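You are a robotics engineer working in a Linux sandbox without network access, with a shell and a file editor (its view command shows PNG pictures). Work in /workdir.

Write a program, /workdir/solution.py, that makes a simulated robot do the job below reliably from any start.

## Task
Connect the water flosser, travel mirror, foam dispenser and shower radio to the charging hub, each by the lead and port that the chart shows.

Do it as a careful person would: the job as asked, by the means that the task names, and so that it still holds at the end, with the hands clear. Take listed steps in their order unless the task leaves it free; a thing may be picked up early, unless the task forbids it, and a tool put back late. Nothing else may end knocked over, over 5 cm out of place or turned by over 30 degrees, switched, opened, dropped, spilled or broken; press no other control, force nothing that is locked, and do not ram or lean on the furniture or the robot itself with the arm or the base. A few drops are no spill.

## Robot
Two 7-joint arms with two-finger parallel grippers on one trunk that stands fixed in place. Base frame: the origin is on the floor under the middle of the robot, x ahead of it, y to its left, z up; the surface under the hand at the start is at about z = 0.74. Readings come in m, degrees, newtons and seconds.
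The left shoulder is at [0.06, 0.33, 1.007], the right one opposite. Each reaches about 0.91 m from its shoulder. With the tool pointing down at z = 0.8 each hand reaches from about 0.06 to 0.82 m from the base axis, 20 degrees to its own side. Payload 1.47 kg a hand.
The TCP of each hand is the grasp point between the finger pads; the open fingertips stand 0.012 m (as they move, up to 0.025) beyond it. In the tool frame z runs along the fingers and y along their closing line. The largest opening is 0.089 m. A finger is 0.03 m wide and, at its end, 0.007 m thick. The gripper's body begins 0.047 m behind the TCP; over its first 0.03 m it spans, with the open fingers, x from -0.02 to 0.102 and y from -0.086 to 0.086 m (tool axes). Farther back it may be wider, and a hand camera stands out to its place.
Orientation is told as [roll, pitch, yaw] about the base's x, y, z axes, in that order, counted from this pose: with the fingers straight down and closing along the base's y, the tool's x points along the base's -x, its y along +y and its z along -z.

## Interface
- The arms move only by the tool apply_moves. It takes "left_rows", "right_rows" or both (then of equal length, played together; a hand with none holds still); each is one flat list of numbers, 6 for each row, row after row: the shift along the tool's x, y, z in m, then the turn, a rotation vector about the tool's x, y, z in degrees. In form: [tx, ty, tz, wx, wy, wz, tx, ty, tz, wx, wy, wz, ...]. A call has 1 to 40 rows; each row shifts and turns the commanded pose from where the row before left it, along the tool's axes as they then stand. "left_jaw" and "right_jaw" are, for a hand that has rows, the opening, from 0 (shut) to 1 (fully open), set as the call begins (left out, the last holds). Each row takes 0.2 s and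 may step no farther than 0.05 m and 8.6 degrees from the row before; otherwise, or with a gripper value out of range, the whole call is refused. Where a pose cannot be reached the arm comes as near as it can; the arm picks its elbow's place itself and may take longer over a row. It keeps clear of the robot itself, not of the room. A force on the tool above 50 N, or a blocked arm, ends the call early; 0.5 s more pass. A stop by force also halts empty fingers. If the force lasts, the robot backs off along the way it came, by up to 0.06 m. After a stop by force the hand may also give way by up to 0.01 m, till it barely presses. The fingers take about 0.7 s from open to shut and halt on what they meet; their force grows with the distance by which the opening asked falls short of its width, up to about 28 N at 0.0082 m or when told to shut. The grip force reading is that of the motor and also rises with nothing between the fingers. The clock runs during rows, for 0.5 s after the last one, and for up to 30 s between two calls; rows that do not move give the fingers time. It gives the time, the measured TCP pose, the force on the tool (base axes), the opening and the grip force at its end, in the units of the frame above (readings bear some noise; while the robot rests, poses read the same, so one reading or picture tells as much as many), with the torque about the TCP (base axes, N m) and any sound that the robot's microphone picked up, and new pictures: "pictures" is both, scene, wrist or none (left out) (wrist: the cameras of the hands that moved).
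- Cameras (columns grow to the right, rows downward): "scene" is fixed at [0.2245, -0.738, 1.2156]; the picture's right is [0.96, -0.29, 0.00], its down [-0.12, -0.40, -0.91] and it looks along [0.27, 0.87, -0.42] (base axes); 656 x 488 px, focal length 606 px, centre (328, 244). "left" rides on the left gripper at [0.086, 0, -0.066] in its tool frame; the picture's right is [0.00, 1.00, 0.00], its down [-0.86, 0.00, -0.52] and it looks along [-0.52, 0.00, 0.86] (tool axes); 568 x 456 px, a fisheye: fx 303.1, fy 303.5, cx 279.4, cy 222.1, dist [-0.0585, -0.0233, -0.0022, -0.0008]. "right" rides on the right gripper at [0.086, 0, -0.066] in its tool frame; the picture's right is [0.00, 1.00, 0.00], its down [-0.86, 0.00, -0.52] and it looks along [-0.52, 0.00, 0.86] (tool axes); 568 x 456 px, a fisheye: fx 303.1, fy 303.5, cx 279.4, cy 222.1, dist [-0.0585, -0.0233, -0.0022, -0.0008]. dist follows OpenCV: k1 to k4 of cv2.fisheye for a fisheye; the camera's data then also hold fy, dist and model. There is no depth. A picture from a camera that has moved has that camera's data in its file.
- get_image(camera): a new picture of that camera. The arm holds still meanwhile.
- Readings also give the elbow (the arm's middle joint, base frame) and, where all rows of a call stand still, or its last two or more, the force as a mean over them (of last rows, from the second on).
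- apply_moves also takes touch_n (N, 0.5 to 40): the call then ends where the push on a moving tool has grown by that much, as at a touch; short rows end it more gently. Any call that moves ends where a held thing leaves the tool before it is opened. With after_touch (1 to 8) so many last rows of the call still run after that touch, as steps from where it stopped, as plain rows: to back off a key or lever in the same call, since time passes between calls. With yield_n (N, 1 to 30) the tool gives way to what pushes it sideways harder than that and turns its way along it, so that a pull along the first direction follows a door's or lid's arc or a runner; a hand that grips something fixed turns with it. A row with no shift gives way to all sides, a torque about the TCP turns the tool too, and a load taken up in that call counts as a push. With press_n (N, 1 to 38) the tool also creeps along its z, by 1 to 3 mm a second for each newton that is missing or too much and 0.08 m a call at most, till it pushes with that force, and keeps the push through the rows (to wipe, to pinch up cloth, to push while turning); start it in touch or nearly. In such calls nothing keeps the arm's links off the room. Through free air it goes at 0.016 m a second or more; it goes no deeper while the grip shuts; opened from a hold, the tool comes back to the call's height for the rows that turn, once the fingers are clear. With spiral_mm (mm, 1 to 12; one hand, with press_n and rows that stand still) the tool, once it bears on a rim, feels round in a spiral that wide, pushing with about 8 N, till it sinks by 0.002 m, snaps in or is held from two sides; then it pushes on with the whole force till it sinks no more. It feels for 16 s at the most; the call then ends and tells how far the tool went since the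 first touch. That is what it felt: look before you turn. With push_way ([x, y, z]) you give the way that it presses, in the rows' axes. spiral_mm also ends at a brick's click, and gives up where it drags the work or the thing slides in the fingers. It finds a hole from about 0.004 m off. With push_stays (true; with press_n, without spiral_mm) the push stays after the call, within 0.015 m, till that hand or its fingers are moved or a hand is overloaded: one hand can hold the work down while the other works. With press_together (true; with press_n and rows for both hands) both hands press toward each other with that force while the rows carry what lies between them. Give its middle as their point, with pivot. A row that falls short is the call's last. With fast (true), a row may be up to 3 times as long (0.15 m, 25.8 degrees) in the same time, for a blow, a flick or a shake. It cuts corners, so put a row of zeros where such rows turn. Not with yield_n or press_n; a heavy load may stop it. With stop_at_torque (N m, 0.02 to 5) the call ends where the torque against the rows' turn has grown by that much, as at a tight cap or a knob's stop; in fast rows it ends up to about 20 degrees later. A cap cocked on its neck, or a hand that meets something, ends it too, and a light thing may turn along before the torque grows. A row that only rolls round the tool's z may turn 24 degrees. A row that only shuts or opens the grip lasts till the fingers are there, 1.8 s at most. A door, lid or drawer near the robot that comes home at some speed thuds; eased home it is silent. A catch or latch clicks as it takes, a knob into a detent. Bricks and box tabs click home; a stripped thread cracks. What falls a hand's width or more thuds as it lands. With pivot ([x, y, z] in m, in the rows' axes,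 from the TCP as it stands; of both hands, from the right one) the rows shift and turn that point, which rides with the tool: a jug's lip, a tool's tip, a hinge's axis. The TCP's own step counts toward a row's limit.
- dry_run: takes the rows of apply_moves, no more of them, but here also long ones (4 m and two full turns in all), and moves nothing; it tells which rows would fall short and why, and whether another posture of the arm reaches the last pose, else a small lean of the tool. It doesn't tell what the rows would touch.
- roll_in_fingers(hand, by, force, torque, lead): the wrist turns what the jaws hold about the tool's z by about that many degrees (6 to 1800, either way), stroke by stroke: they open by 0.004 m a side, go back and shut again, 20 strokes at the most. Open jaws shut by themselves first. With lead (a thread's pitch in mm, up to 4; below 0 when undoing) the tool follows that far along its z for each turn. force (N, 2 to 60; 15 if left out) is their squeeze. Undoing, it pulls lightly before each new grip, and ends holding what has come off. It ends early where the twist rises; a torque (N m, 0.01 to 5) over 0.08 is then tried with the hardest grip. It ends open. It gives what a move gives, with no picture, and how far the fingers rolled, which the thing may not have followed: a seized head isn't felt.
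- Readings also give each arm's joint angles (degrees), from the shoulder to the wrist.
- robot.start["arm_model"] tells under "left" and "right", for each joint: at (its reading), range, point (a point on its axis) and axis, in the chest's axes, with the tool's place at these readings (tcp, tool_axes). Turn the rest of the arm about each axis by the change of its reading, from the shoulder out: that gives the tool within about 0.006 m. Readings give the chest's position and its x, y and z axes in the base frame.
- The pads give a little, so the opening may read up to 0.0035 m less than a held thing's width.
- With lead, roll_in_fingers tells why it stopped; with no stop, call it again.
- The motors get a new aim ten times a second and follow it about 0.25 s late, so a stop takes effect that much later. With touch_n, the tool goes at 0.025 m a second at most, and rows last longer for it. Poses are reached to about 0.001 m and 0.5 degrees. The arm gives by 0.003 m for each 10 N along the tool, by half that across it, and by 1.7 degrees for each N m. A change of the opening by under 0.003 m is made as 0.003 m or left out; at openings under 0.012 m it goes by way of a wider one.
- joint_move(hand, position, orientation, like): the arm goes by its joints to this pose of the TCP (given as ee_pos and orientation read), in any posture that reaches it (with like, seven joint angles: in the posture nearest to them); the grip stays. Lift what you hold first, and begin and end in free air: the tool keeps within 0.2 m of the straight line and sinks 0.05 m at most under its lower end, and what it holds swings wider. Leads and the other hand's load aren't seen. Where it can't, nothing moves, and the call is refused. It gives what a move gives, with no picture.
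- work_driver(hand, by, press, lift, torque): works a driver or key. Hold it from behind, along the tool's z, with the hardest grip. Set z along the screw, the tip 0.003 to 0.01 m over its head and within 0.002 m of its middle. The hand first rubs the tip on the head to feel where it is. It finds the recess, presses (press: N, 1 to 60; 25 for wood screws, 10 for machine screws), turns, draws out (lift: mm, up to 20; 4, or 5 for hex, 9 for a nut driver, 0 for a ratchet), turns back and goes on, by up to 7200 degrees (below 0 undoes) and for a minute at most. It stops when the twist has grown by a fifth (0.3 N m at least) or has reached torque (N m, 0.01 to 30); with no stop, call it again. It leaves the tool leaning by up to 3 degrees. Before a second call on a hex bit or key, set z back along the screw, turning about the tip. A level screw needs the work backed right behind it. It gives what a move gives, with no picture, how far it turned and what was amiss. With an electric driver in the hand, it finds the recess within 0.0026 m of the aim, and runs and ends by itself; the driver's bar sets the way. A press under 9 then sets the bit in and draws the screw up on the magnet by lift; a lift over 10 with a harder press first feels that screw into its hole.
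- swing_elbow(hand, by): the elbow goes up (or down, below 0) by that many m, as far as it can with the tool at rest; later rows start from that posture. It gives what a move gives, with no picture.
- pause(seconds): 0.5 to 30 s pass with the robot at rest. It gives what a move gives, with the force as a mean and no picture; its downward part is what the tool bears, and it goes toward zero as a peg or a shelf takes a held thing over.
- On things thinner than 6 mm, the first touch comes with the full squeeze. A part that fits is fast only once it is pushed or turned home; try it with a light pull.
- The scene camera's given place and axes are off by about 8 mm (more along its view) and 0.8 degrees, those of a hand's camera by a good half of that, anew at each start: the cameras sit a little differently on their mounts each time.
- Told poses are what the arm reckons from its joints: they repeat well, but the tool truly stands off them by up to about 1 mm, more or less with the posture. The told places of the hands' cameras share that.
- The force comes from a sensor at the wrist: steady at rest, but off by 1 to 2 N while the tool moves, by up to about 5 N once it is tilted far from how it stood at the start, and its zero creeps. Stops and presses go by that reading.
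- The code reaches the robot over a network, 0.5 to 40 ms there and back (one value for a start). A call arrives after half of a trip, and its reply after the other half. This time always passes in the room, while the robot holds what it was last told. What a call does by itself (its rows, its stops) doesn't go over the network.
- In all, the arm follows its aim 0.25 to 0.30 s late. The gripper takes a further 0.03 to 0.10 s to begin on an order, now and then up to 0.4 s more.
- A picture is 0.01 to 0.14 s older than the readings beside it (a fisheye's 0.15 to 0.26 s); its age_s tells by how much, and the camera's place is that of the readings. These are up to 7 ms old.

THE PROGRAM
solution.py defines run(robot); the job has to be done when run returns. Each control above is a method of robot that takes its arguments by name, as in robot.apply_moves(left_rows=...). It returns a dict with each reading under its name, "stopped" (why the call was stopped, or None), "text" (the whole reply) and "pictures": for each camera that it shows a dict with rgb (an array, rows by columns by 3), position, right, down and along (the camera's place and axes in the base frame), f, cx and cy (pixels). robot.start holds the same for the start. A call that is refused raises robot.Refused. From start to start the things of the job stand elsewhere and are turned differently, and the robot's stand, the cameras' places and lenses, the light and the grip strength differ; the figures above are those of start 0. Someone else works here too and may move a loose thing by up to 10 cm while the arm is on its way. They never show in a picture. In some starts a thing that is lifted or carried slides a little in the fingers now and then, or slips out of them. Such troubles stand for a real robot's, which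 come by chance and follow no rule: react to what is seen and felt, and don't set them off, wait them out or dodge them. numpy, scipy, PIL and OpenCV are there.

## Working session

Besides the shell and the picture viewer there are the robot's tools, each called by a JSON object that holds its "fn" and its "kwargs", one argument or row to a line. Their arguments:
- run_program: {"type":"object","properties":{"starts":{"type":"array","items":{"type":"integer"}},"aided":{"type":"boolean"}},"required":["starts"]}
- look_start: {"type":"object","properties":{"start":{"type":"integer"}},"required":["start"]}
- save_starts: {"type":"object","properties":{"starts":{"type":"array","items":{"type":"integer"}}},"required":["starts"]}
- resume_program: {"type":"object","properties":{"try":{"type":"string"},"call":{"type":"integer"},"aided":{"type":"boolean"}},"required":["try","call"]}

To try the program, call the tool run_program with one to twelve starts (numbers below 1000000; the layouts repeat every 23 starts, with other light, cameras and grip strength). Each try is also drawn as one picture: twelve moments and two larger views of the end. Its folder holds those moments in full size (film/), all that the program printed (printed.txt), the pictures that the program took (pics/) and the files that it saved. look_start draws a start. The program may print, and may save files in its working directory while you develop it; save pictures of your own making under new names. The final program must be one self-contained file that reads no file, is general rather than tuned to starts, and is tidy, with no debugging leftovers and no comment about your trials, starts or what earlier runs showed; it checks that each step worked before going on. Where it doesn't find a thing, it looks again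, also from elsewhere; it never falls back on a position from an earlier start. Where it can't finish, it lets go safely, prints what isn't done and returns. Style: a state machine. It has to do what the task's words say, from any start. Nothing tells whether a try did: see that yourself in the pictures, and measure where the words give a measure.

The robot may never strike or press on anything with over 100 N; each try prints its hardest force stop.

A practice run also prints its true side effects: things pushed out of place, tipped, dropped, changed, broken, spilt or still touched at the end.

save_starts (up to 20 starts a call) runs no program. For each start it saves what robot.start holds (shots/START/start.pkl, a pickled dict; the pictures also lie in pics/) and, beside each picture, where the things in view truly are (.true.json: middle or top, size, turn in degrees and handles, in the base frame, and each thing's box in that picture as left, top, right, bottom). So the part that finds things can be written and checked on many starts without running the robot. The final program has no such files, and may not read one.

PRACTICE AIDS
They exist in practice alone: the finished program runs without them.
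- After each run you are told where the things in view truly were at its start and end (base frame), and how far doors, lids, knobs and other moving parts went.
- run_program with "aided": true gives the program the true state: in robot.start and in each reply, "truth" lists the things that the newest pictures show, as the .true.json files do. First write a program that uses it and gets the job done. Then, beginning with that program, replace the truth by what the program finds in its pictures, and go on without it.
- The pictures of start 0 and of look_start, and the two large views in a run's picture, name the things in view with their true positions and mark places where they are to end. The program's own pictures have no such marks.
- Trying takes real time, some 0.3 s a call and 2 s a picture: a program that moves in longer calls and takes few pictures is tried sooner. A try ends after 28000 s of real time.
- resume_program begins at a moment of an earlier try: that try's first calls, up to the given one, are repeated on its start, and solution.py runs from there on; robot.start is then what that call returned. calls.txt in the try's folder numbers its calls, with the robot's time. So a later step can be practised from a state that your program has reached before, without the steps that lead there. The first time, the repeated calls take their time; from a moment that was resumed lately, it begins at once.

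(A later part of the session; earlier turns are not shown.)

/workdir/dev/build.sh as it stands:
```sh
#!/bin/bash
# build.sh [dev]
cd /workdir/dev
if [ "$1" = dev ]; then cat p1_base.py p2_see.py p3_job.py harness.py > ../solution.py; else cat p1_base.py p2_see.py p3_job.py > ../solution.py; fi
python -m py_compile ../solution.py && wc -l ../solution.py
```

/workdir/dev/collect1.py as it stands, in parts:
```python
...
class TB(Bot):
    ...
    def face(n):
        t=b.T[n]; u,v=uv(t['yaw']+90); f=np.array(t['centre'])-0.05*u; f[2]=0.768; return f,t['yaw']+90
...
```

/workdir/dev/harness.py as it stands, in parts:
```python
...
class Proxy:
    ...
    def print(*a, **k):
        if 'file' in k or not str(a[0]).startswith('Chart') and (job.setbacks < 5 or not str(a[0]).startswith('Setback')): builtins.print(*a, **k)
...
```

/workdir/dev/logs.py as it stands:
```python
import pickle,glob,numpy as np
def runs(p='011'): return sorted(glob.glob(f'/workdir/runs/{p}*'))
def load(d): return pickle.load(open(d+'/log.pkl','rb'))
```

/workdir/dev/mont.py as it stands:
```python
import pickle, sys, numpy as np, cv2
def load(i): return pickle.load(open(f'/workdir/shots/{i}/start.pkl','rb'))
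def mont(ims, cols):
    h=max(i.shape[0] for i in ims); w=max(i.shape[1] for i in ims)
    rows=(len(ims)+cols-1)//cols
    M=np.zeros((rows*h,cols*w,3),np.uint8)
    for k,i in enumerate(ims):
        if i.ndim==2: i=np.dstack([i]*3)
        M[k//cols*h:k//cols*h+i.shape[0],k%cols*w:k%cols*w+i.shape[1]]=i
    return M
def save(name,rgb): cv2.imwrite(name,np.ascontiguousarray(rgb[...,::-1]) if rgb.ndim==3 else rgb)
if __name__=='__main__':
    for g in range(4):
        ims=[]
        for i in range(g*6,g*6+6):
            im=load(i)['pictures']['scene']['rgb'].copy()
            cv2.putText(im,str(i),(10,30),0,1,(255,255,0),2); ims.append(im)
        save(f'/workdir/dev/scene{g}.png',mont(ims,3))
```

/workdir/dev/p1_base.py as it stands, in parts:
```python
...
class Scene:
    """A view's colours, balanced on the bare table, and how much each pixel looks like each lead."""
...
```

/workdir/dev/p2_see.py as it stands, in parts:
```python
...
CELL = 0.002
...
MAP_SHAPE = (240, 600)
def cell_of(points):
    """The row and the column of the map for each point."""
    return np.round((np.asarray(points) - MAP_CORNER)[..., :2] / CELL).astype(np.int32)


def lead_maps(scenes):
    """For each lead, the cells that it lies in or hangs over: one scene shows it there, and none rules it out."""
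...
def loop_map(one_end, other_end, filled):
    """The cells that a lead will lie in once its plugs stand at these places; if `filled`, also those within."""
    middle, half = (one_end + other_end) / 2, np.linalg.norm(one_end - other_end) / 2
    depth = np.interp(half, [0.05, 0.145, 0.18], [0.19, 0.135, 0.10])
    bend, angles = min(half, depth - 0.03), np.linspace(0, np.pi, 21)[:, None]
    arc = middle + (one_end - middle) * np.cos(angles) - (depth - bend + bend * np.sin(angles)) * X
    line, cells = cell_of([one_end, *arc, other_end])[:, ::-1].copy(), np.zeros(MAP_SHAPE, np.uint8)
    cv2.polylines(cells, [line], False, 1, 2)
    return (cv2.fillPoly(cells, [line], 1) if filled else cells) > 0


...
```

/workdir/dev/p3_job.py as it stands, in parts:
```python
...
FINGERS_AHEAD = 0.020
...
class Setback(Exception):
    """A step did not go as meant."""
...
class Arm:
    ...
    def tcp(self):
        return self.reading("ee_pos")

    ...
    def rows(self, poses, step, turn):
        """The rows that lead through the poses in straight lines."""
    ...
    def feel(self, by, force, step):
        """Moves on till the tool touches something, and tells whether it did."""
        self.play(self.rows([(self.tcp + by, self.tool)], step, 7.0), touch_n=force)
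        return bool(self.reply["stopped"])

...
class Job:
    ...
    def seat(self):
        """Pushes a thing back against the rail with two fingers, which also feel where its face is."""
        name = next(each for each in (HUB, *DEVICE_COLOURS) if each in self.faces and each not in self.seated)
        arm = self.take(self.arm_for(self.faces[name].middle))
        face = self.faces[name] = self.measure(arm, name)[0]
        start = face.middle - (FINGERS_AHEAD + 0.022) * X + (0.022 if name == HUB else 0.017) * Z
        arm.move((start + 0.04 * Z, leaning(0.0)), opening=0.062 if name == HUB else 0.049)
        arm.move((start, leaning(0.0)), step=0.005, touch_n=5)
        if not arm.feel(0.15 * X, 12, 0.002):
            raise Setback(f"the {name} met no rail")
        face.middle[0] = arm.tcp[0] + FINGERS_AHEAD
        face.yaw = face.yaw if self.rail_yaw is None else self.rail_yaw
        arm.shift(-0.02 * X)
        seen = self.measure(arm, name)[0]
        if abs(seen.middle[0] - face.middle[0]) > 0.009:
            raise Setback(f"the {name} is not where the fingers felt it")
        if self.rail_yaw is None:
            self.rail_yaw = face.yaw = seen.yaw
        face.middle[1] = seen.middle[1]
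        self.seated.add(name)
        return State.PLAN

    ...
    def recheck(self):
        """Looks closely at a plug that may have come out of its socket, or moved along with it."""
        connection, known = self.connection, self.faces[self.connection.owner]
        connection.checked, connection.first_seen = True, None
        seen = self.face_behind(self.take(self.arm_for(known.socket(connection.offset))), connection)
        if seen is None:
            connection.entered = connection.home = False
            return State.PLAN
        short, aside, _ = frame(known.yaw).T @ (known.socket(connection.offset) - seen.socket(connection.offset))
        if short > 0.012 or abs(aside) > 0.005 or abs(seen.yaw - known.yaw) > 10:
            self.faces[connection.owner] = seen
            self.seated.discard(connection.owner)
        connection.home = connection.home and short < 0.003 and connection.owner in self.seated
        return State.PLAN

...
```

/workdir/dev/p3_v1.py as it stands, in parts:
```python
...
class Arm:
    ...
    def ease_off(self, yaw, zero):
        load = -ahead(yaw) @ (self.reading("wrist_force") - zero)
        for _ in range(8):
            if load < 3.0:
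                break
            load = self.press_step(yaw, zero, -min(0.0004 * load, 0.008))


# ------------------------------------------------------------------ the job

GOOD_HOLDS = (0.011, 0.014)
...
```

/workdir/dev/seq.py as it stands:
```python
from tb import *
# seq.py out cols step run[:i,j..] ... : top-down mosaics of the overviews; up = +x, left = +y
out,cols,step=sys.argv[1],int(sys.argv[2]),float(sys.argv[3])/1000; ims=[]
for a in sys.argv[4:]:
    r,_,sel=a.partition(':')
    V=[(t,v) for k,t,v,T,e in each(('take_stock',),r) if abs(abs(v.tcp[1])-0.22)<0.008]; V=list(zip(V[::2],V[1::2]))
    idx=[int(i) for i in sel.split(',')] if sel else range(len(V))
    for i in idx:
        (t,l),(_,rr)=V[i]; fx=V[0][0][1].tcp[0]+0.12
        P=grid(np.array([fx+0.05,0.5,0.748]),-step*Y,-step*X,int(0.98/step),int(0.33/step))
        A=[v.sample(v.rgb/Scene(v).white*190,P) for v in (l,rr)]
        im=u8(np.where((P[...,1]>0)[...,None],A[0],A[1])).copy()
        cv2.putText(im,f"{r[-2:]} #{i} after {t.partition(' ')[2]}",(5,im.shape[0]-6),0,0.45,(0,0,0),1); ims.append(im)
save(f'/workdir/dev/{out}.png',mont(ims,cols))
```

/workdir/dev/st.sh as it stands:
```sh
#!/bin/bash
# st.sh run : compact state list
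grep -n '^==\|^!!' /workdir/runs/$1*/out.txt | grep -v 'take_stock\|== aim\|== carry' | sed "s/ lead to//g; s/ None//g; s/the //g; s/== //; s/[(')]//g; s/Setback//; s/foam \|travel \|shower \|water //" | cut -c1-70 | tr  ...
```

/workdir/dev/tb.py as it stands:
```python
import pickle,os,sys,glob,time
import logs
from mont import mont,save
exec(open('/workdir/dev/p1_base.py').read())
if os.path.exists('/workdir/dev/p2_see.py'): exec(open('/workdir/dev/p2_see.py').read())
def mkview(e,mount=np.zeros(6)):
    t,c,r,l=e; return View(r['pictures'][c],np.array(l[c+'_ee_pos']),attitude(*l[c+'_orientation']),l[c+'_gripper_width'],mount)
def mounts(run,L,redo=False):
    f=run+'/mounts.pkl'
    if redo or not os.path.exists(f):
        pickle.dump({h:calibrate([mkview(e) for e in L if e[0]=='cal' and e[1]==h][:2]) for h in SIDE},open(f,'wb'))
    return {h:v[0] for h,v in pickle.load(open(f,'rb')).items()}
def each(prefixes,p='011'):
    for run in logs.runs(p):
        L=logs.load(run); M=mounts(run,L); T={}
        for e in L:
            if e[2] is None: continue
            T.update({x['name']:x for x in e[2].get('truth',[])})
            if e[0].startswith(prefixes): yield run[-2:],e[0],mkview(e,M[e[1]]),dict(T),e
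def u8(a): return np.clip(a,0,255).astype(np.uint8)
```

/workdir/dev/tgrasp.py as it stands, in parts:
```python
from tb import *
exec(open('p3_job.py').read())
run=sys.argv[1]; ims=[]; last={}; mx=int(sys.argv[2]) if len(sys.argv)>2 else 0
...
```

```bash
cd /workdir/dev; python - <<'EOF'
s=open('p3_job.py').read()
s=s.replace('''        if not arm.feel(0.15 * X, 12, 0.002):
            raise Setback(f"the {name} met no rail")
        face.middle[0] = arm.tcp[0] + FINGERS_AHEAD
''','''        for _ in range(8):
            before = arm.tcp[0]
            if not arm.feel(0.15 * X, 15, 0.002):
                raise Setback(f"the {name} met no rail")
            if arm.tcp[0] < before + 0.0007:
                break
        face.middle[0] = arm.tcp[0] + FINGERS_AHEAD
''').replace("if short > 0.012 or abs(aside)","if not -0.005 < short < 0.012 or abs(aside)")
open('p3_job.py','w').write(s)
EOF
cat > tloop.py <<'EOF'
from tb import *
ims=[]
for r in sys.argv[1:]:
    V=[(v,T) for k,t,v,T,e in each(('take_stock',),r)][-2:]; T=V[-1][1]
    S=[Scene(v) for v,_ in V]; M=lead_maps(S); m=np.full(MAP_SHAPE+(3,),255,np.uint8)
    for c,rgb in zip(M,[(255,0,0),(255,150,0),(0,170,0),(0,0,255)]):
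        a,b=(np.array(T[f'{c} {k} plug']['centre']) for k in('flat','round'))
        m[loop_map(a,b,False)]=(np.array(rgb)*0.3+175).astype(np.uint8); m[M[c]]=rgb
        lo,hi=sorted(cell_of([a,b])[:,1]); rows=np.nonzero(M[c][:,max(lo-20,0):hi+20].sum(1)>3)[0]
        print(c,'half %.3f depth %.3f'%(abs(a[1]-b[1])/2,a[0]-0.30-rows.min()*CELL),end='; ')
    print(); fx=cell_of(a)[0]; ims.append(cv2.resize(m[fx-110:fx+10,70:530][::-1,::-1],None,fx=1.4,fy=1.4))
save('/workdir/dev/a.png',mont(ims,3))
EOF
python tloop.py 014_start23 014_start27 014_start32 014_start42 013_start25 013_start34
```

```text
red half 0.064 depth 0.178; orange half 0.127 depth 0.143; green half 0.047 depth 0.183; blue half 0.141 depth 0.133; 
red half 0.065 depth 0.177; orange half 0.152 depth 0.117; green half 0.066 depth 0.181; blue half 0.146 depth 0.125; 
red half 0.053 depth 0.179; orange half 0.149 depth 0.121; green half 0.059 depth 0.181; blue half 0.141 depth 0.123; 
red half 0.058 depth 0.181; orange half 0.138 depth 0.137; green half 0.052 depth 0.183; blue half 0.135 depth 0.141; 
red half 0.058 depth 0.181; orange half 0.152 depth 0.117; green half 0.057 depth 0.137; blue half 0.145 depth 0.103; 
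red half 0.052 depth 0.126; orange half 0.149 depth 0.119; green half 0.062 depth 0.155; blue half 0.145 depth 0.129; 
```

View /workdir/dev/a.png

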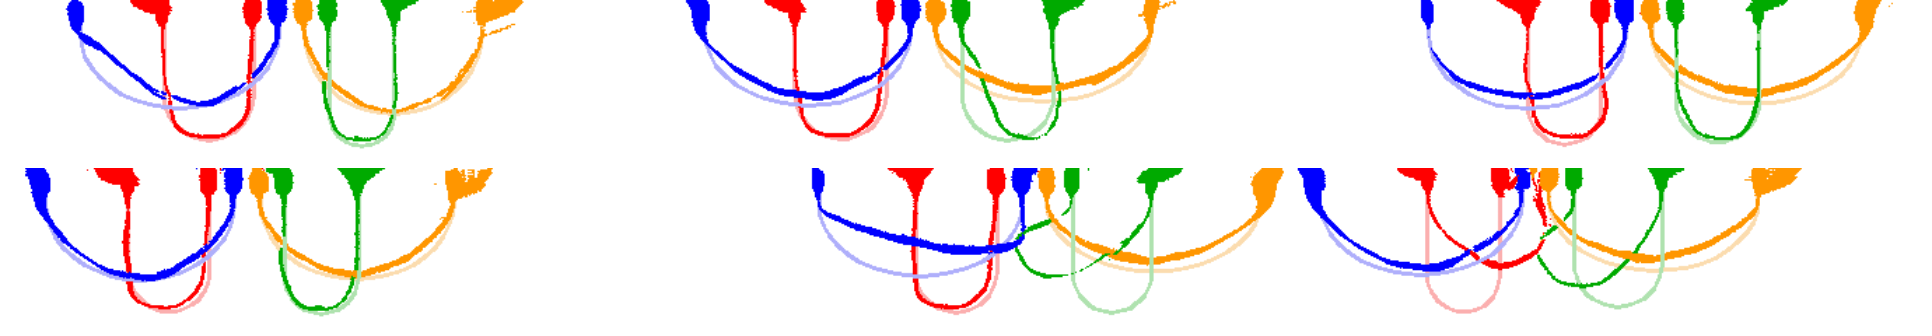

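```bash
cd /workdir/dev; sed -i 's/\[0.05, 0.145, 0.18\], \[0.19, 0.135, 0.10\]/[0.05, 0.13, 0.18], [0.182, 0.135, 0.08]/; s/min(half, depth - 0.03)/min(half, depth - 0.015)/' p2_see.py; ./build.sh dev
```

```text
1383 ../solution.py
```

{"fn": "run_program", "kwargs": {
  "starts": [70,71,72,74,75,76,77,79,80,81]
}}

```text
start 70: the program ran to its end; ended at 664 s after 461 calls; force stops 0; side effects: none; picture: runs/015_start70/film.png
truly, at the start (base frame, m): blue lead middle [0.537, 0.079, 0.743]; blue flat plug middle [0.661, 0.066, 0.745], turned -71.0 degrees; blue round plug middle [0.627, 0.165, 0.746], turned -71.0 degrees; red lead middle [0.523, 0.258, 0.743]; red flat plug middle [0.646, 0.282, 0.745], turned -54.0 degrees; red round plug middle [0.585, 0.367, 0.746], turned -54.0 degrees; green lead middle [0.517, -0.08, 0.743]; green flat plug middle [0.614, -0.003, 0.745], turned -80.0 degrees; green round plug middle [0.64, -0.104, 0.746], turned -76.0 degrees; orange lead middle [0.446, -0.087, 0.742]; orange flat plug middle [0.565, -0.051, 0.745], turned -99.0 degrees; orange round plug middle [0.551, -0.154, 0.746], turned -98.0 degrees; water flosser middle [0.745, 0.347, 0.835], turned -83.0 degrees; travel mirror middle [0.763, 0.212, 0.835], turned -92.0 degrees; foam dispenser middle [0.765, -0.127, 0.815], turned -94.0 degrees; shower radio middle [0.749, -0.265, 0.798], turned -96.0 degrees
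truly, at the end (base frame, m): blue lead middle [0.614, 0.209, 0.756]; blue flat plug middle [0.705, 0.072, 0.768], turned -92.0 degrees; blue round plug middle [0.706, 0.346, 0.768], turned -90.0 degrees; red lead middle [0.593, 0.163, 0.753]; red flat plug middle [0.705, 0.108, 0.768], turned -91.0 degrees; red round plug middle [0.706, 0.212, 0.768], turned -90.0 degrees; green lead middle [0.594, -0.065, 0.752]; green flat plug middle [0.704, 0.0, 0.768], turned -89.0 degrees; green round plug middle [0.706, -0.126, 0.768], turned -90.0 degrees; orange lead middle [0.623, -0.114, 0.758]; orange flat plug middle [0.705, 0.036, 0.768], turned -89.0 degrees; orange round plug middle [0.705, -0.265, 0.767], turned -90.0 degrees; water flosser middle [0.77, 0.346, 0.835], turned -90.0 degrees; shower radio middle [0.77, -0.265, 0.798], turned -90.0 degrees; travel mirror middle [0.77, 0.212, 0.835], turned -90.0 degrees
Done: all four leads are plugged in at both ends.
tries [1, 1, 1, 1, 1, 1, 1, 1] setbacks 0 real 747

start 71: the program ran to its end; ended at 713 s after 533 calls; force stops 0; side effects: none; picture: runs/015_start71/film.png
truly, at the start (base frame, m): blue lead middle [0.483, -0.11, 0.744]; blue flat plug middle [0.603, -0.077, 0.745], turned -51.0 degrees; blue round plug middle [0.535, 0.003, 0.746], turned -50.0 degrees; red lead middle [0.436, 0.148, 0.743]; red flat plug middle [0.559, 0.128, 0.745], turned -74.0 degrees; red round plug middle [0.532, 0.229, 0.746], turned -74.0 degrees; green lead middle [0.451, -0.151, 0.743]; green flat plug middle [0.575, -0.137, 0.745], turned -107.0 degrees; green round plug middle [0.542, -0.235, 0.746], turned -108.0 degrees; orange lead middle [0.477, -0.389, 0.743]; orange flat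 plug middle [0.563, -0.3, 0.745], turned -69.0 degrees; orange round plug middle [0.601, -0.397, 0.746], turned -69.0 degrees; travel mirror middle [0.701, 0.069, 0.835], turned -83.0 degrees; water flosser middle [0.698, 0.209, 0.835], turned -85.0 degrees; charging hub middle [0.719, -0.1, 0.763], turned -90.0 degrees
truly, at the end (base frame, m): blue lead middle [0.58, 0.044, 0.76]; blue flat plug middle [0.654, -0.083, 0.767], turned -86.0 degrees; blue round plug middle [0.654, 0.208, 0.768], turned -88.0 degrees; red lead middle [0.543, 0.014, 0.754]; red flat plug middle [0.655, -0.046, 0.768], turned -91.0 degrees; red round plug middle [0.655, 0.068, 0.768], turned -90.0 degrees; green lead middle [0.568, -0.16, 0.754]; green flat plug middle [0.654, -0.153, 0.768], turned -92.0 degrees; green round plug middle [0.656, -0.266, 0.768], turned -90.0 degrees; orange lead middle [0.575, -0.269, 0.757]; orange flat plug middle [0.655, -0.118, 0.768], turned -89.0 degrees; orange round plug middle [0.655, -0.422, 0.768], turned -91.0 degrees; shower radio middle [0.72, -0.422, 0.798], turned -90.0 degrees; foam dispenser middle [0.72, -0.266, 0.815], turned -90.0 degrees; water flosser middle [0.72, 0.208, 0.835], turned -90.0 degrees
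Done: all four leads are plugged in at both ends.
tries [1, 1, 1, 1, 1, 1, 2, 1] setbacks 0 real 863

start 72: the program ran to its end; ended at 738 s after 523 calls; force stops 0; side effects: none; picture: runs/015_start72/film.png
truly, at the start (base frame, m): blue lead middle [0.382, 0.149, 0.743]; blue flat plug middle [0.452, 0.046, 0.745], turned -121.0 degrees; blue round plug middle [0.506, 0.134, 0.746], turned -121.0 degrees; red lead middle [0.431, 0.412, 0.743]; red flat plug middle [0.51, 0.316, 0.745], turned -116.0 degrees; red round plug middle [0.555, 0.409, 0.746], turned -116.0 degrees; green lead middle [0.425, -0.075, 0.743]; green flat plug middle [0.538, -0.022, 0.745], turned -90.0 degrees; green round plug middle [0.539, -0.127, 0.746], turned -90.0 degrees; orange lead middle [0.346, -0.128, 0.743]; orange flat plug middle [0.456, -0.07, 0.745], turned -87.0 degrees; orange round plug middle [0.462, -0.174, 0.746], turned -87.0 degrees; travel mirror middle [0.65, 0.216, 0.835], turned -92.0 degrees; water flosser middle [0.655, 0.351, 0.835], turned -82.0 degrees; foam dispenser middle [0.667, -0.093, 0.815], turned -92.0 degrees; shower radio middle [0.655, -0.251, 0.798], turned -94.0 degrees
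truly, at the end (base frame, m): blue lead middle [0.516, 0.209, 0.756]; blue flat plug middle [0.605, 0.067, 0.767], turned -91.0 degrees; blue round plug middle [0.605, 0.351, 0.768], turned -90.0 degrees; red lead middle [0.494, 0.163, 0.753]; red flat plug middle [0.605, 0.103, 0.768], turned -91.0 degrees; red round plug middle [0.606, 0.217, 0.768], turned -90.0 degrees; green lead middle [0.493, -0.052, 0.752]; green flat plug middle [0.605, -0.005, 0.767], turned -90.0 degrees; green round plug middle [0.606, -0.092, 0.768], turned -90.0 degrees; orange lead middle [0.516, -0.11, 0.758]; orange flat plug middle [0.605, 0.031, 0.768], turned -88.0 degrees; orange round plug middle [0.606, -0.251, 0.768], turned -90.0 degrees; water flosser middle [0.67, 0.351, 0.835], turned -90.0 degrees; shower radio middle [0.67, -0.251, 0.798], turned -90.0 degrees; travel mirror middle [0.67, 0.217, 0.835], turned -90.0 degrees; foam dispenser middle [0.67, -0.092, 0.815], turned -90.0 degrees
Done: all four leads are plugged in at both ends.
tries [1, 1, 1, 1, 1, 1, 1, 1] setbacks 0 real 847

start 74: the program ran to its end; ended at 654 s after 464 calls; force stops 0; side effects: none; picture: runs/015_start74/film.png
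truly, at the start (base frame, m): blue lead middle [0.489, 0.022, 0.743]; blue flat plug middle [0.597, -0.04, 0.745], turned -95.0 degrees; blue round plug middle [0.607, 0.064, 0.746], turned -95.0 degrees; red lead middle [0.412, 0.22, 0.742]; red flat plug middle [0.528, 0.175, 0.745], turned -86.0 degrees; red round plug middle [0.522, 0.279, 0.746], turned -86.0 degrees; green lead middle [0.469, -0.102, 0.743]; green flat plug middle [0.593, -0.091, 0.745], turned -110.0 degrees; green round plug middle [0.558, -0.189, 0.746], turned -110.0 degrees; orange lead middle [0.479, -0.361, 0.743]; orange flat plug middle [0.59, -0.305, 0.745], turned -88.0 degrees; orange round plug middle [0.594, -0.409, 0.746], turned -88.0 degrees; travel mirror middle [0.712, 0.112, 0.835], turned -88.0 degrees; water flosser middle [0.708, 0.262, 0.835], turned -89.0 degrees; foam dispenser middle [0.697, -0.227, 0.815], turned -80.0 degrees; charging hub middle [0.705, -0.054, 0.763], turned -87.0 degrees
truly, at the end (base frame, m): blue lead middle [0.572, 0.112, 0.758]; blue flat plug middle [0.655, -0.035, 0.768], turned -90.0 degrees; blue round plug middle [0.656, 0.261, 0.768], turned -90.0 degrees; red lead middle [0.543, 0.058, 0.753]; red flat plug middle [0.655, 0.0, 0.768], turned -90.0 degrees; red round plug middle [0.655, 0.112, 0.768], turned -90.0 degrees; green lead middle [0.544, -0.165, 0.752]; green flat plug middle [0.655, -0.107, 0.768], turned -90.0 degrees; green round plug middle [0.656, -0.227, 0.768], turned -90.0 degrees; orange lead middle [0.568, -0.214, 0.759]; orange flat plug middle [0.655, -0.072, 0.768], turned -89.0 degrees; orange round plug middle [0.655, -0.358, 0.768], turned -89.0 degrees; shower radio middle [0.72, -0.358, 0.798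], turned -90.0 degrees; water flosser middle [0.72, 0.261, 0.835], turned -90.0 degrees; foam dispenser middle [0.72, -0.227, 0.815], turned -90.0 degrees
Done: all four leads are plugged in at both ends.
tries [1, 1, 1, 1, 1, 1, 1, 1] setbacks 0 real 759

start 75: the program ran to its end; ended at 924 s after 658 calls; force stops 0; side effects: none; picture: runs/015_start75/film.png
truly, at the start (base frame, m): blue lead middle [0.452, 0.131, 0.743]; blue flat plug middle [0.525, 0.031, 0.745], turned -119.0 degrees; blue round plug middle [0.576, 0.122, 0.746], turned -119.0 degrees; red lead middle [0.442, 0.411, 0.743]; red flat plug middle [0.545, 0.342, 0.745], turned -99.0 degrees; red round plug middle [0.562, 0.444, 0.746], turned -99.0 degrees; green lead middle [0.485, -0.008, 0.744]; green flat plug middle [0.6, 0.034, 0.745], turned -95.0 degrees; green round plug middle [0.592, -0.07, 0.746], turned -94.0 degrees; orange lead middle [0.463, -0.166, 0.743]; orange flat plug middle [0.571, -0.105, 0.745], turned -85.0 degrees; orange round plug middle [0.58, -0.209, 0.746], turned -85.0 degrees; water flosser middle [0.716, 0.392, 0.835], turned -93.0 degrees; travel mirror middle [0.717, 0.261, 0.835], turned -87.0 degrees; foam dispenser middle [0.694, -0.05, 0.815], turned -87.0 degrees; charging hub middle [0.696, 0.095, 0.763], turned -88.0 degrees
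truly, at the end (base frame, m): blue lead middle [0.562, 0.256, 0.756]; blue flat plug middle [0.654, 0.121, 0.768], turned -92.0 degrees; blue round plug middle [0.655, 0.391, 0.768], turned -89.0 degrees; red lead middle [0.543, 0.212, 0.753]; red flat plug middle [0.655, 0.156, 0.767], turned -90.0 degrees; red round plug middle [0.656, 0.261, 0.768], turned -90.0 degrees; green lead middle [0.546, 0.01, 0.754]; green flat plug middle [0.655, 0.048, 0.768], turned -91.0 degrees; green round plug middle [0.656, -0.05, 0.768], turned -90.0 degrees; orange lead middle [0.564, -0.055, 0.758]; orange flat plug middle [0.655, 0.084, 0.768], turned -88.0 degrees; orange round plug middle [0.655, -0.19, 0.768], turned -91.0 degrees; water flosser middle [0.72, 0.391, 0.835], turned -90.0 degrees; travel mirror middle [0.72, 0.261, 0.835], turned -90.0 degrees; shower radio middle [0.72, -0.19, 0.798], turned -90.0 degrees
Setback: the left arm was held up on its way
Done: all four leads are plugged in at both ends.
tries [2, 1, 3, 1, 1, 1, 1, 1] setbacks 0 real 1033

start 76: the program ran to its end; ended at 659 s after 463 calls; force stops 0; side effects: none; picture: runs/015_start76/film.png
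truly, at the start (base frame, m): blue lead middle [0.408, 0.043, 0.743]; blue flat plug middle [0.527, 0.007, 0.745], turned -82.0 degrees; blue round plug middle [0.513, 0.11, 0.746], turned -82.0 degrees; red lead middle [0.422, 0.318, 0.743]; red flat plug middle [0.515, 0.236, 0.745], turned -107.0 degrees; red round plug middle [0.546, 0.336, 0.746], turned -107.0 degrees; green lead middle [0.436, -0.093, 0.743]; green flat plug middle [0.556, -0.063, 0.745], turned -95.0 degrees; green round plug middle [0.538, -0.161, 0.746], turned -100.0 degrees; orange lead middle [0.392, -0.224, 0.743]; orange flat plug middle [0.512, -0.212, 0.745], turned -108.0 degrees; orange round plug middle [0.488, -0.308, 0.746], turned -111.0 degrees; foam dispenser middle [0.658, -0.164, 0.815], turned -85.0 degrees; shower radio middle [0.658, -0.296, 0.798], turned -84.0 degrees; charging hub middle [0.659, -0.006, 0.763], turned -96.0 degrees; travel mirror middle [0.651, 0.178, 0.835], turned -94.0 degrees
truly, at the end (base frame, m): blue lead middle [0.519, 0.157, 0.757]; blue flat plug middle [0.605, 0.012, 0.768], turned -90.0 degrees; blue round plug middle [0.604, 0.302, 0.768], turned -90.0 degrees; red lead middle [0.494, 0.115, 0.753]; red flat plug middle [0.605, 0.048, 0.768], turned -90.0 degrees; red round plug middle [0.606, 0.178, 0.768], turned -90.0 degrees; green lead middle [0.493, -0.11, 0.752]; green flat plug middle [0.605, -0.059, 0.768], turned -90.0 degrees; green round plug middle [0.605, -0.164, 0.768], turned -90.0 degrees; orange lead middle [0.514, -0.159, 0.758]; orange flat plug middle [0.605, -0.024, 0.768], turned -89.0 degrees; orange round plug middle [0.605, -0.296, 0.768], turned -90.0 degrees; water flosser middle [0.67, 0.302, 0.835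], turned -90.0 degrees; shower radio middle [0.67, -0.296, 0.798], turned -90.0 degrees; travel mirror middle [0.67, 0.178, 0.835], turned -90.0 degrees; foam dispenser middle [0.67, -0.164, 0.815], turned -90.0 degrees
Done: all four leads are plugged in at both ends.
tries [1, 1, 1, 1, 1, 1, 1, 1] setbacks 0 real 748

start 77: the program ran to its end; ended at 782 s after 576 calls; force stops 0; side effects: none; picture: runs/015_start77/film.png
truly, at the start (base frame, m): blue lead middle [0.469, 0.015, 0.743]; blue flat plug middle [0.586, -0.027, 0.745], turned -85.0 degrees; blue round plug middle [0.577, 0.077, 0.746], turned -85.0 degrees; red lead middle [0.471, 0.216, 0.743]; red flat plug middle [0.549, 0.119, 0.745], turned -117.0 degrees; red round plug middle [0.596, 0.212, 0.746], turned -117.0 degrees; green lead middle [0.451, -0.194, 0.743]; green flat plug middle [0.573, -0.169, 0.745], turned -103.0 degrees; green round plug middle [0.549, -0.271, 0.746], turned -103.0 degrees; orange lead middle [0.402, -0.416, 0.742]; orange flat plug middle [0.479, -0.318, 0.745], turned -63.0 degrees; orange round plug middle [0.527, -0.41, 0.746], turned -63.0 degrees; travel mirror middle [0.703, 0.076, 0.835], turned -88.0 degrees; water flosser middle [0.712, 0.205, 0.835], turned -85.0 degrees; foam dispenser middle [0.705, -0.246, 0.815], turned -95.0 degrees; shower radio middle [0.708, -0.4, 0.798], turned -85.0 degrees
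truly, at the end (base frame, m): blue lead middle [0.568, 0.062, 0.754]; blue flat plug middle [0.655, -0.079, 0.768], turned -90.0 degrees; blue round plug middle [0.656, 0.205, 0.768], turned -90.0 degrees; red lead middle [0.544, 0.016, 0.753]; red flat plug middle [0.655, -0.043, 0.768], turned -90.0 degrees; red round plug middle [0.655, 0.075, 0.768], turned -89.0 degrees; green lead middle [0.543, -0.196, 0.752]; green flat plug middle [0.655, -0.151, 0.768], turned -90.0 degrees; green round plug middle [0.655, -0.245, 0.768], turned -90.0 degrees; orange lead middle [0.567, -0.259, 0.758]; orange flat plug middle [0.655, -0.116, 0.768], turned -87.0 degrees; orange round plug middle [0.656, -0.4, 0.768], turned -90.0 degrees; shower radio middle [0.72, -0.4, 0.798], turned -90.0 degrees; foam dispenser middle [0.72, -0.245, 0.815], turned -90.0 degrees; water flosser middle [0.72, 0.205, 0.835], turned -90.0 degrees
Done: all four leads are plugged in at both ends.
tries [1, 1, 1, 1, 1, 1, 1, 2] setbacks 0 real 879

start 79: the program ran to its end; ended at 702 s after 483 calls; force stops 0; side effects: none; picture: runs/015_start79/film.png
truly, at the start (base frame, m): blue lead middle [0.509, 0.131, 0.743]; blue flat plug middle [0.619, 0.073, 0.745], turned -93.0 degrees; blue round plug middle [0.624, 0.177, 0.746], turned -93.0 degrees; red lead middle [0.489, 0.315, 0.743]; red flat plug middle [0.596, 0.253, 0.745], turned -95.0 degrees; red round plug middle [0.606, 0.357, 0.746], turned -95.0 degrees; green lead middle [0.523, -0.028, 0.743]; green flat plug middle [0.646, -0.008, 0.745], turned -105.0 degrees; green round plug middle [0.618, -0.108, 0.746], turned -105.0 degrees; orange lead middle [0.533, -0.279, 0.743]; orange flat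 plug middle [0.633, -0.205, 0.745], turned -79.0 degrees; orange round plug middle [0.654, -0.307, 0.746], turned -79.0 degrees; travel mirror middle [0.767, 0.223, 0.835], turned -88.0 degrees; water flosser middle [0.761, 0.345, 0.835], turned -90.0 degrees; foam dispenser middle [0.751, -0.138, 0.815], turned -92.0 degrees; charging hub middle [0.746, 0.043, 0.763], turned -90.0 degrees
truly, at the end (base frame, m): blue lead middle [0.617, 0.203, 0.756]; blue flat plug middle [0.705, 0.061, 0.767], turned -92.0 degrees; blue round plug middle [0.706, 0.345, 0.768], turned -90.0 degrees; red lead middle [0.594, 0.161, 0.753]; red flat plug middle [0.705, 0.097, 0.768], turned -91.0 degrees; red round plug middle [0.705, 0.222, 0.768], turned -90.0 degrees; green lead middle [0.594, -0.073, 0.752]; green flat plug middle [0.705, -0.011, 0.768], turned -90.0 degrees; green round plug middle [0.706, -0.138, 0.768], turned -90.0 degrees; orange lead middle [0.618, -0.119, 0.758]; orange flat plug middle [0.705, 0.024, 0.768], turned -87.0 degrees; orange round plug middle [0.706, -0.263, 0.768], turned -90.0 degrees; water flosser middle [0.77, 0.345, 0.835], turned -90.0 degrees; shower radio middle [0.77, -0.263, 0.798], turned -90.0 degrees; travel mirror middle [0.77, 0.222, 0.835], turned -90.0 degrees
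Done: all four leads are plugged in at both ends.
tries [1, 1, 1, 1, 1, 1, 1, 1] setbacks 0 real 785

start 80: the program ran to its end; ended at 906 s after 638 calls; force stops 0; side effects: none; picture: runs/015_start80/film.png
truly, at the start (base frame, m): blue lead middle [0.518, 0.155, 0.743]; blue flat plug middle [0.643, 0.135, 0.745], turned -74.0 degrees; blue round plug middle [0.611, 0.235, 0.746], turned -78.0 degrees; red lead middle [0.501, 0.428, 0.743]; red flat plug middle [0.561, 0.319, 0.745], turned -126.0 degrees; red round plug middle [0.623, 0.402, 0.746], turned -126.0 degrees; green lead middle [0.468, 0.136, 0.744]; green flat plug middle [0.587, 0.174, 0.745], turned -99.0 degrees; green round plug middle [0.572, 0.07, 0.746], turned -94.0 degrees; orange lead middle [0.531, -0.123, 0.743]; orange flat plug middle [0.654, -0.143, 0.745], turned -124.0 degrees; orange round plug middle [0.596, -0.229, 0.746], turned -124.0 degrees; foam dispenser middle [0.755, -0.076, 0.815], turned -91.0 degrees; shower radio middle [0.749, -0.212, 0.798], turned -94.0 degrees; travel mirror middle [0.761, 0.258, 0.835], turned -91.0 degrees
truly, at the end (base frame, m): blue lead middle [0.619, 0.267, 0.757]; blue flat plug middle [0.705, 0.123, 0.768], turned -92.0 degrees; blue round plug middle [0.705, 0.413, 0.768], turned -90.0 degrees; red lead middle [0.593, 0.211, 0.753]; red flat plug middle [0.705, 0.158, 0.768], turned -90.0 degrees; red round plug middle [0.706, 0.258, 0.768], turned -90.0 degrees; green lead middle [0.594, -0.01, 0.754]; green flat plug middle [0.705, 0.05, 0.768], turned -90.0 degrees; green round plug middle [0.705, -0.076, 0.768], turned -90.0 degrees; orange lead middle [0.622, -0.065, 0.753]; orange flat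 plug middle [0.705, 0.085, 0.768], turned -86.0 degrees; orange round plug middle [0.705, -0.212, 0.768], turned -90.0 degrees; water flosser middle [0.77, 0.413, 0.835], turned -90.0 degrees; travel mirror middle [0.77, 0.258, 0.835], turned -90.0 degrees; shower radio middle [0.77, -0.212, 0.798], turned -90.0 degrees
Done: all four leads are plugged in at both ends.
tries [1, 1, 1, 1, 1, 1, 1, 4] setbacks 0 real 992

start 81: the program ran to its end; ended at 674 s after 467 calls; force stops 0; side effects: none; picture: runs/015_start81/film.png
truly, at the start (base frame, m): blue lead middle [0.502, -0.038, 0.743]; blue flat plug middle [0.626, -0.044, 0.745], turned -68.0 degrees; blue round plug middle [0.587, 0.053, 0.746], turned -68.0 degrees; red lead middle [0.5, 0.218, 0.743]; red flat plug middle [0.624, 0.205, 0.745], turned -72.0 degrees; red round plug middle [0.591, 0.303, 0.746], turned -72.0 degrees; green lead middle [0.538, -0.225, 0.743]; green flat plug middle [0.616, -0.129, 0.745], turned -64.0 degrees; green round plug middle [0.663, -0.222, 0.746], turned -64.0 degrees; orange lead middle [0.535, -0.381, 0.743]; orange flat plug middle [0.613, -0.284, 0.745], turned -63.0 degrees; orange round plug middle [0.66, -0.377, 0.746], turned -63.0 degrees; foam dispenser middle [0.763, -0.196, 0.815], turned -94.0 degrees; shower radio middle [0.754, -0.35, 0.798], turned -90.0 degrees; charging hub middle [0.765, -0.048, 0.763], turned -87.0 degrees
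truly, at the end (base frame, m): blue lead middle [0.615, 0.109, 0.756]; blue flat plug middle [0.705, -0.029, 0.768], turned -91.0 degrees; blue round plug middle [0.705, 0.249, 0.768], turned -91.0 degrees; red lead middle [0.594, 0.068, 0.753]; red flat plug middle [0.705, 0.007, 0.768], turned -90.0 degrees; red round plug middle [0.706, 0.125, 0.768], turned -90.0 degrees; green lead middle [0.593, -0.146, 0.753]; green flat plug middle [0.705, -0.101, 0.768], turned -90.0 degrees; green round plug middle [0.705, -0.195, 0.768], turned -90.0 degrees; orange lead middle [0.617, -0.207, 0.758]; orange flat plug middle [0.705, -0.065, 0.768], turned -90.0 degrees; orange round plug middle [0.706, -0.349, 0.768], turned -90.0 degrees; shower radio middle [0.77, -0.35, 0.798], turned -90.0 degrees; water flosser middle [0.77, 0.248, 0.835], turned -90.0 degrees; foam dispenser middle [0.77, -0.195, 0.815], turned -90.0 degrees
Done: all four leads are plugged in at both ends.
tries [1, 1, 1, 1, 1, 1, 1, 1] setbacks 0 real 762
```

```bash
cd /workdir/dev; cp ../solution.py sol_015_dev.py; cp p3_job.py p3_015.py; for r in 71 75 77 80; do ./st.sh 015_start$r | sed 's/[0-9]*:seat;//g; s/[0-9]*:insert [a-z0-9 ,]*;/IN;/g'; done; python seq.py a 3 1.6 015_start80 
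```

```text
1:prepare;18:survey;34:read_chart;131:grasp green port 4, 1, 0;141:lay_down green port 4, 1, 0, 2, low;163:grasp green port 4, 2, 0;IN;207:grasp green dispenser, 1, 0;IN;255:grasp orange port 3, 1, 0;IN;308:grasp orange radio, 1, 0;IN;352:grasp blue port 2, 0, 1;364:lay_down blue port 2, 0, 1, 11, lift;383:grasp red port 1, 1, 0;IN;436:grasp red mirror, 1, 0;IN;486:grasp blue port 2, 1, 1;IN;535:grasp blue flosser, 1, 0;IN;573:finish green dispenser, 1, 0;
1:prepare;18:survey;34:read_chart;123:grasp blue port 2, 0, 1;135:lay_down blue port 2, 0, 1, 11, lift;150:grasp blue port 2, 0, 2;160:lay_down blue port 2, 0, 2, 2, low;179:grasp green port 4, 1, 0;IN;221:grasp green dispenser, 1, 0;IN;265:grasp orange port 3, 1, 0;IN;317:grasp orange radio, 1, 0;IN;361:grasp blue flosser, 0, 1;373:lay_down blue flosser, 0, 1, 11, lift;395:grasp red port 1, 1, 0;IN;448:grasp red mirror, 1, 0;IN;498:grasp blue port 2, 1, 2;508:lay_down blue port 2, 1, 2, 11, low;522:recheck red port 1, 1, 0;531:seat red port 1, 1, 0;555:push_home red port 1, 2, 0;591:grasp blue port 2, 2, 2;601:lay_down blue port 2, 2, 2, 38, low;622:grasp blue port 2, 3, 2;IN;667:grasp blue flosser, 1, 1;IN;705:finish green dispenser, 1, 0;
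1:prepare;18:survey;34:read_chart;130:grasp green port 4, 1, 0;IN;177:grasp green dispenser, 1, 0;189:lay_down green dispenser, 1, 0, 11, low;212:grasp green dispenser, 2, 0;IN;261:grasp orange port 3, 1, 0;IN;314:grasp orange radio, 1, 0;IN;353:grasp blue port 2, 0, 1;365:lay_down blue port 2, 0, 1, 11, lift;380:grasp blue flosser, 0, 1;392:lay_down blue flosser, 0, 1, 11, lift;407:grasp red port 1, 0, 1;417:lay_down red port 1, 0, 1, 50, low;436:grasp red port 1, 1, 1;IN;488:grasp red mirror, 1, 0;IN;531:grasp blue port 2, 1, 1;IN;578:grasp blue flosser, 1, 1;IN;616:finish green dispenser, 2, 0;
1:prepare;18:survey;34:read_chart;133:grasp orange port 3, 1, 0;IN;186:grasp orange radio, 1, 0;IN;225:grasp green dispenser, 0, 1;237:lay_down green dispenser, 0, 1, 11, lift;258:grasp green port 4, 1, 0;IN;301:grasp blue port 2, 0, 1;313:lay_down blue port 2, 0, 1, 11, lift;331:grasp blue flosser, 0, 1;343:lay_down blue flosser, 0, 1, 11, lift;368:grasp red port 1, 1, 0;IN;418:grasp red mirror, 1, 0;IN;465:grasp blue port 2, 1, 1;IN;509:grasp blue flosser, 1, 1;IN;553:grasp green dispenser, 1, 1;563:lay_down green dispenser, 1, 1, 11, low;582:grasp green dispenser, 2, 1;594:lay_down green dispenser, 2, 1, 11, low;613:grasp green dispenser, 3, 1;625:lay_down green dispenser, 3, 1, 11, low;644:grasp green dispenser, 4, 1;IN;682:finish green dispenser, 4, 1;
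```

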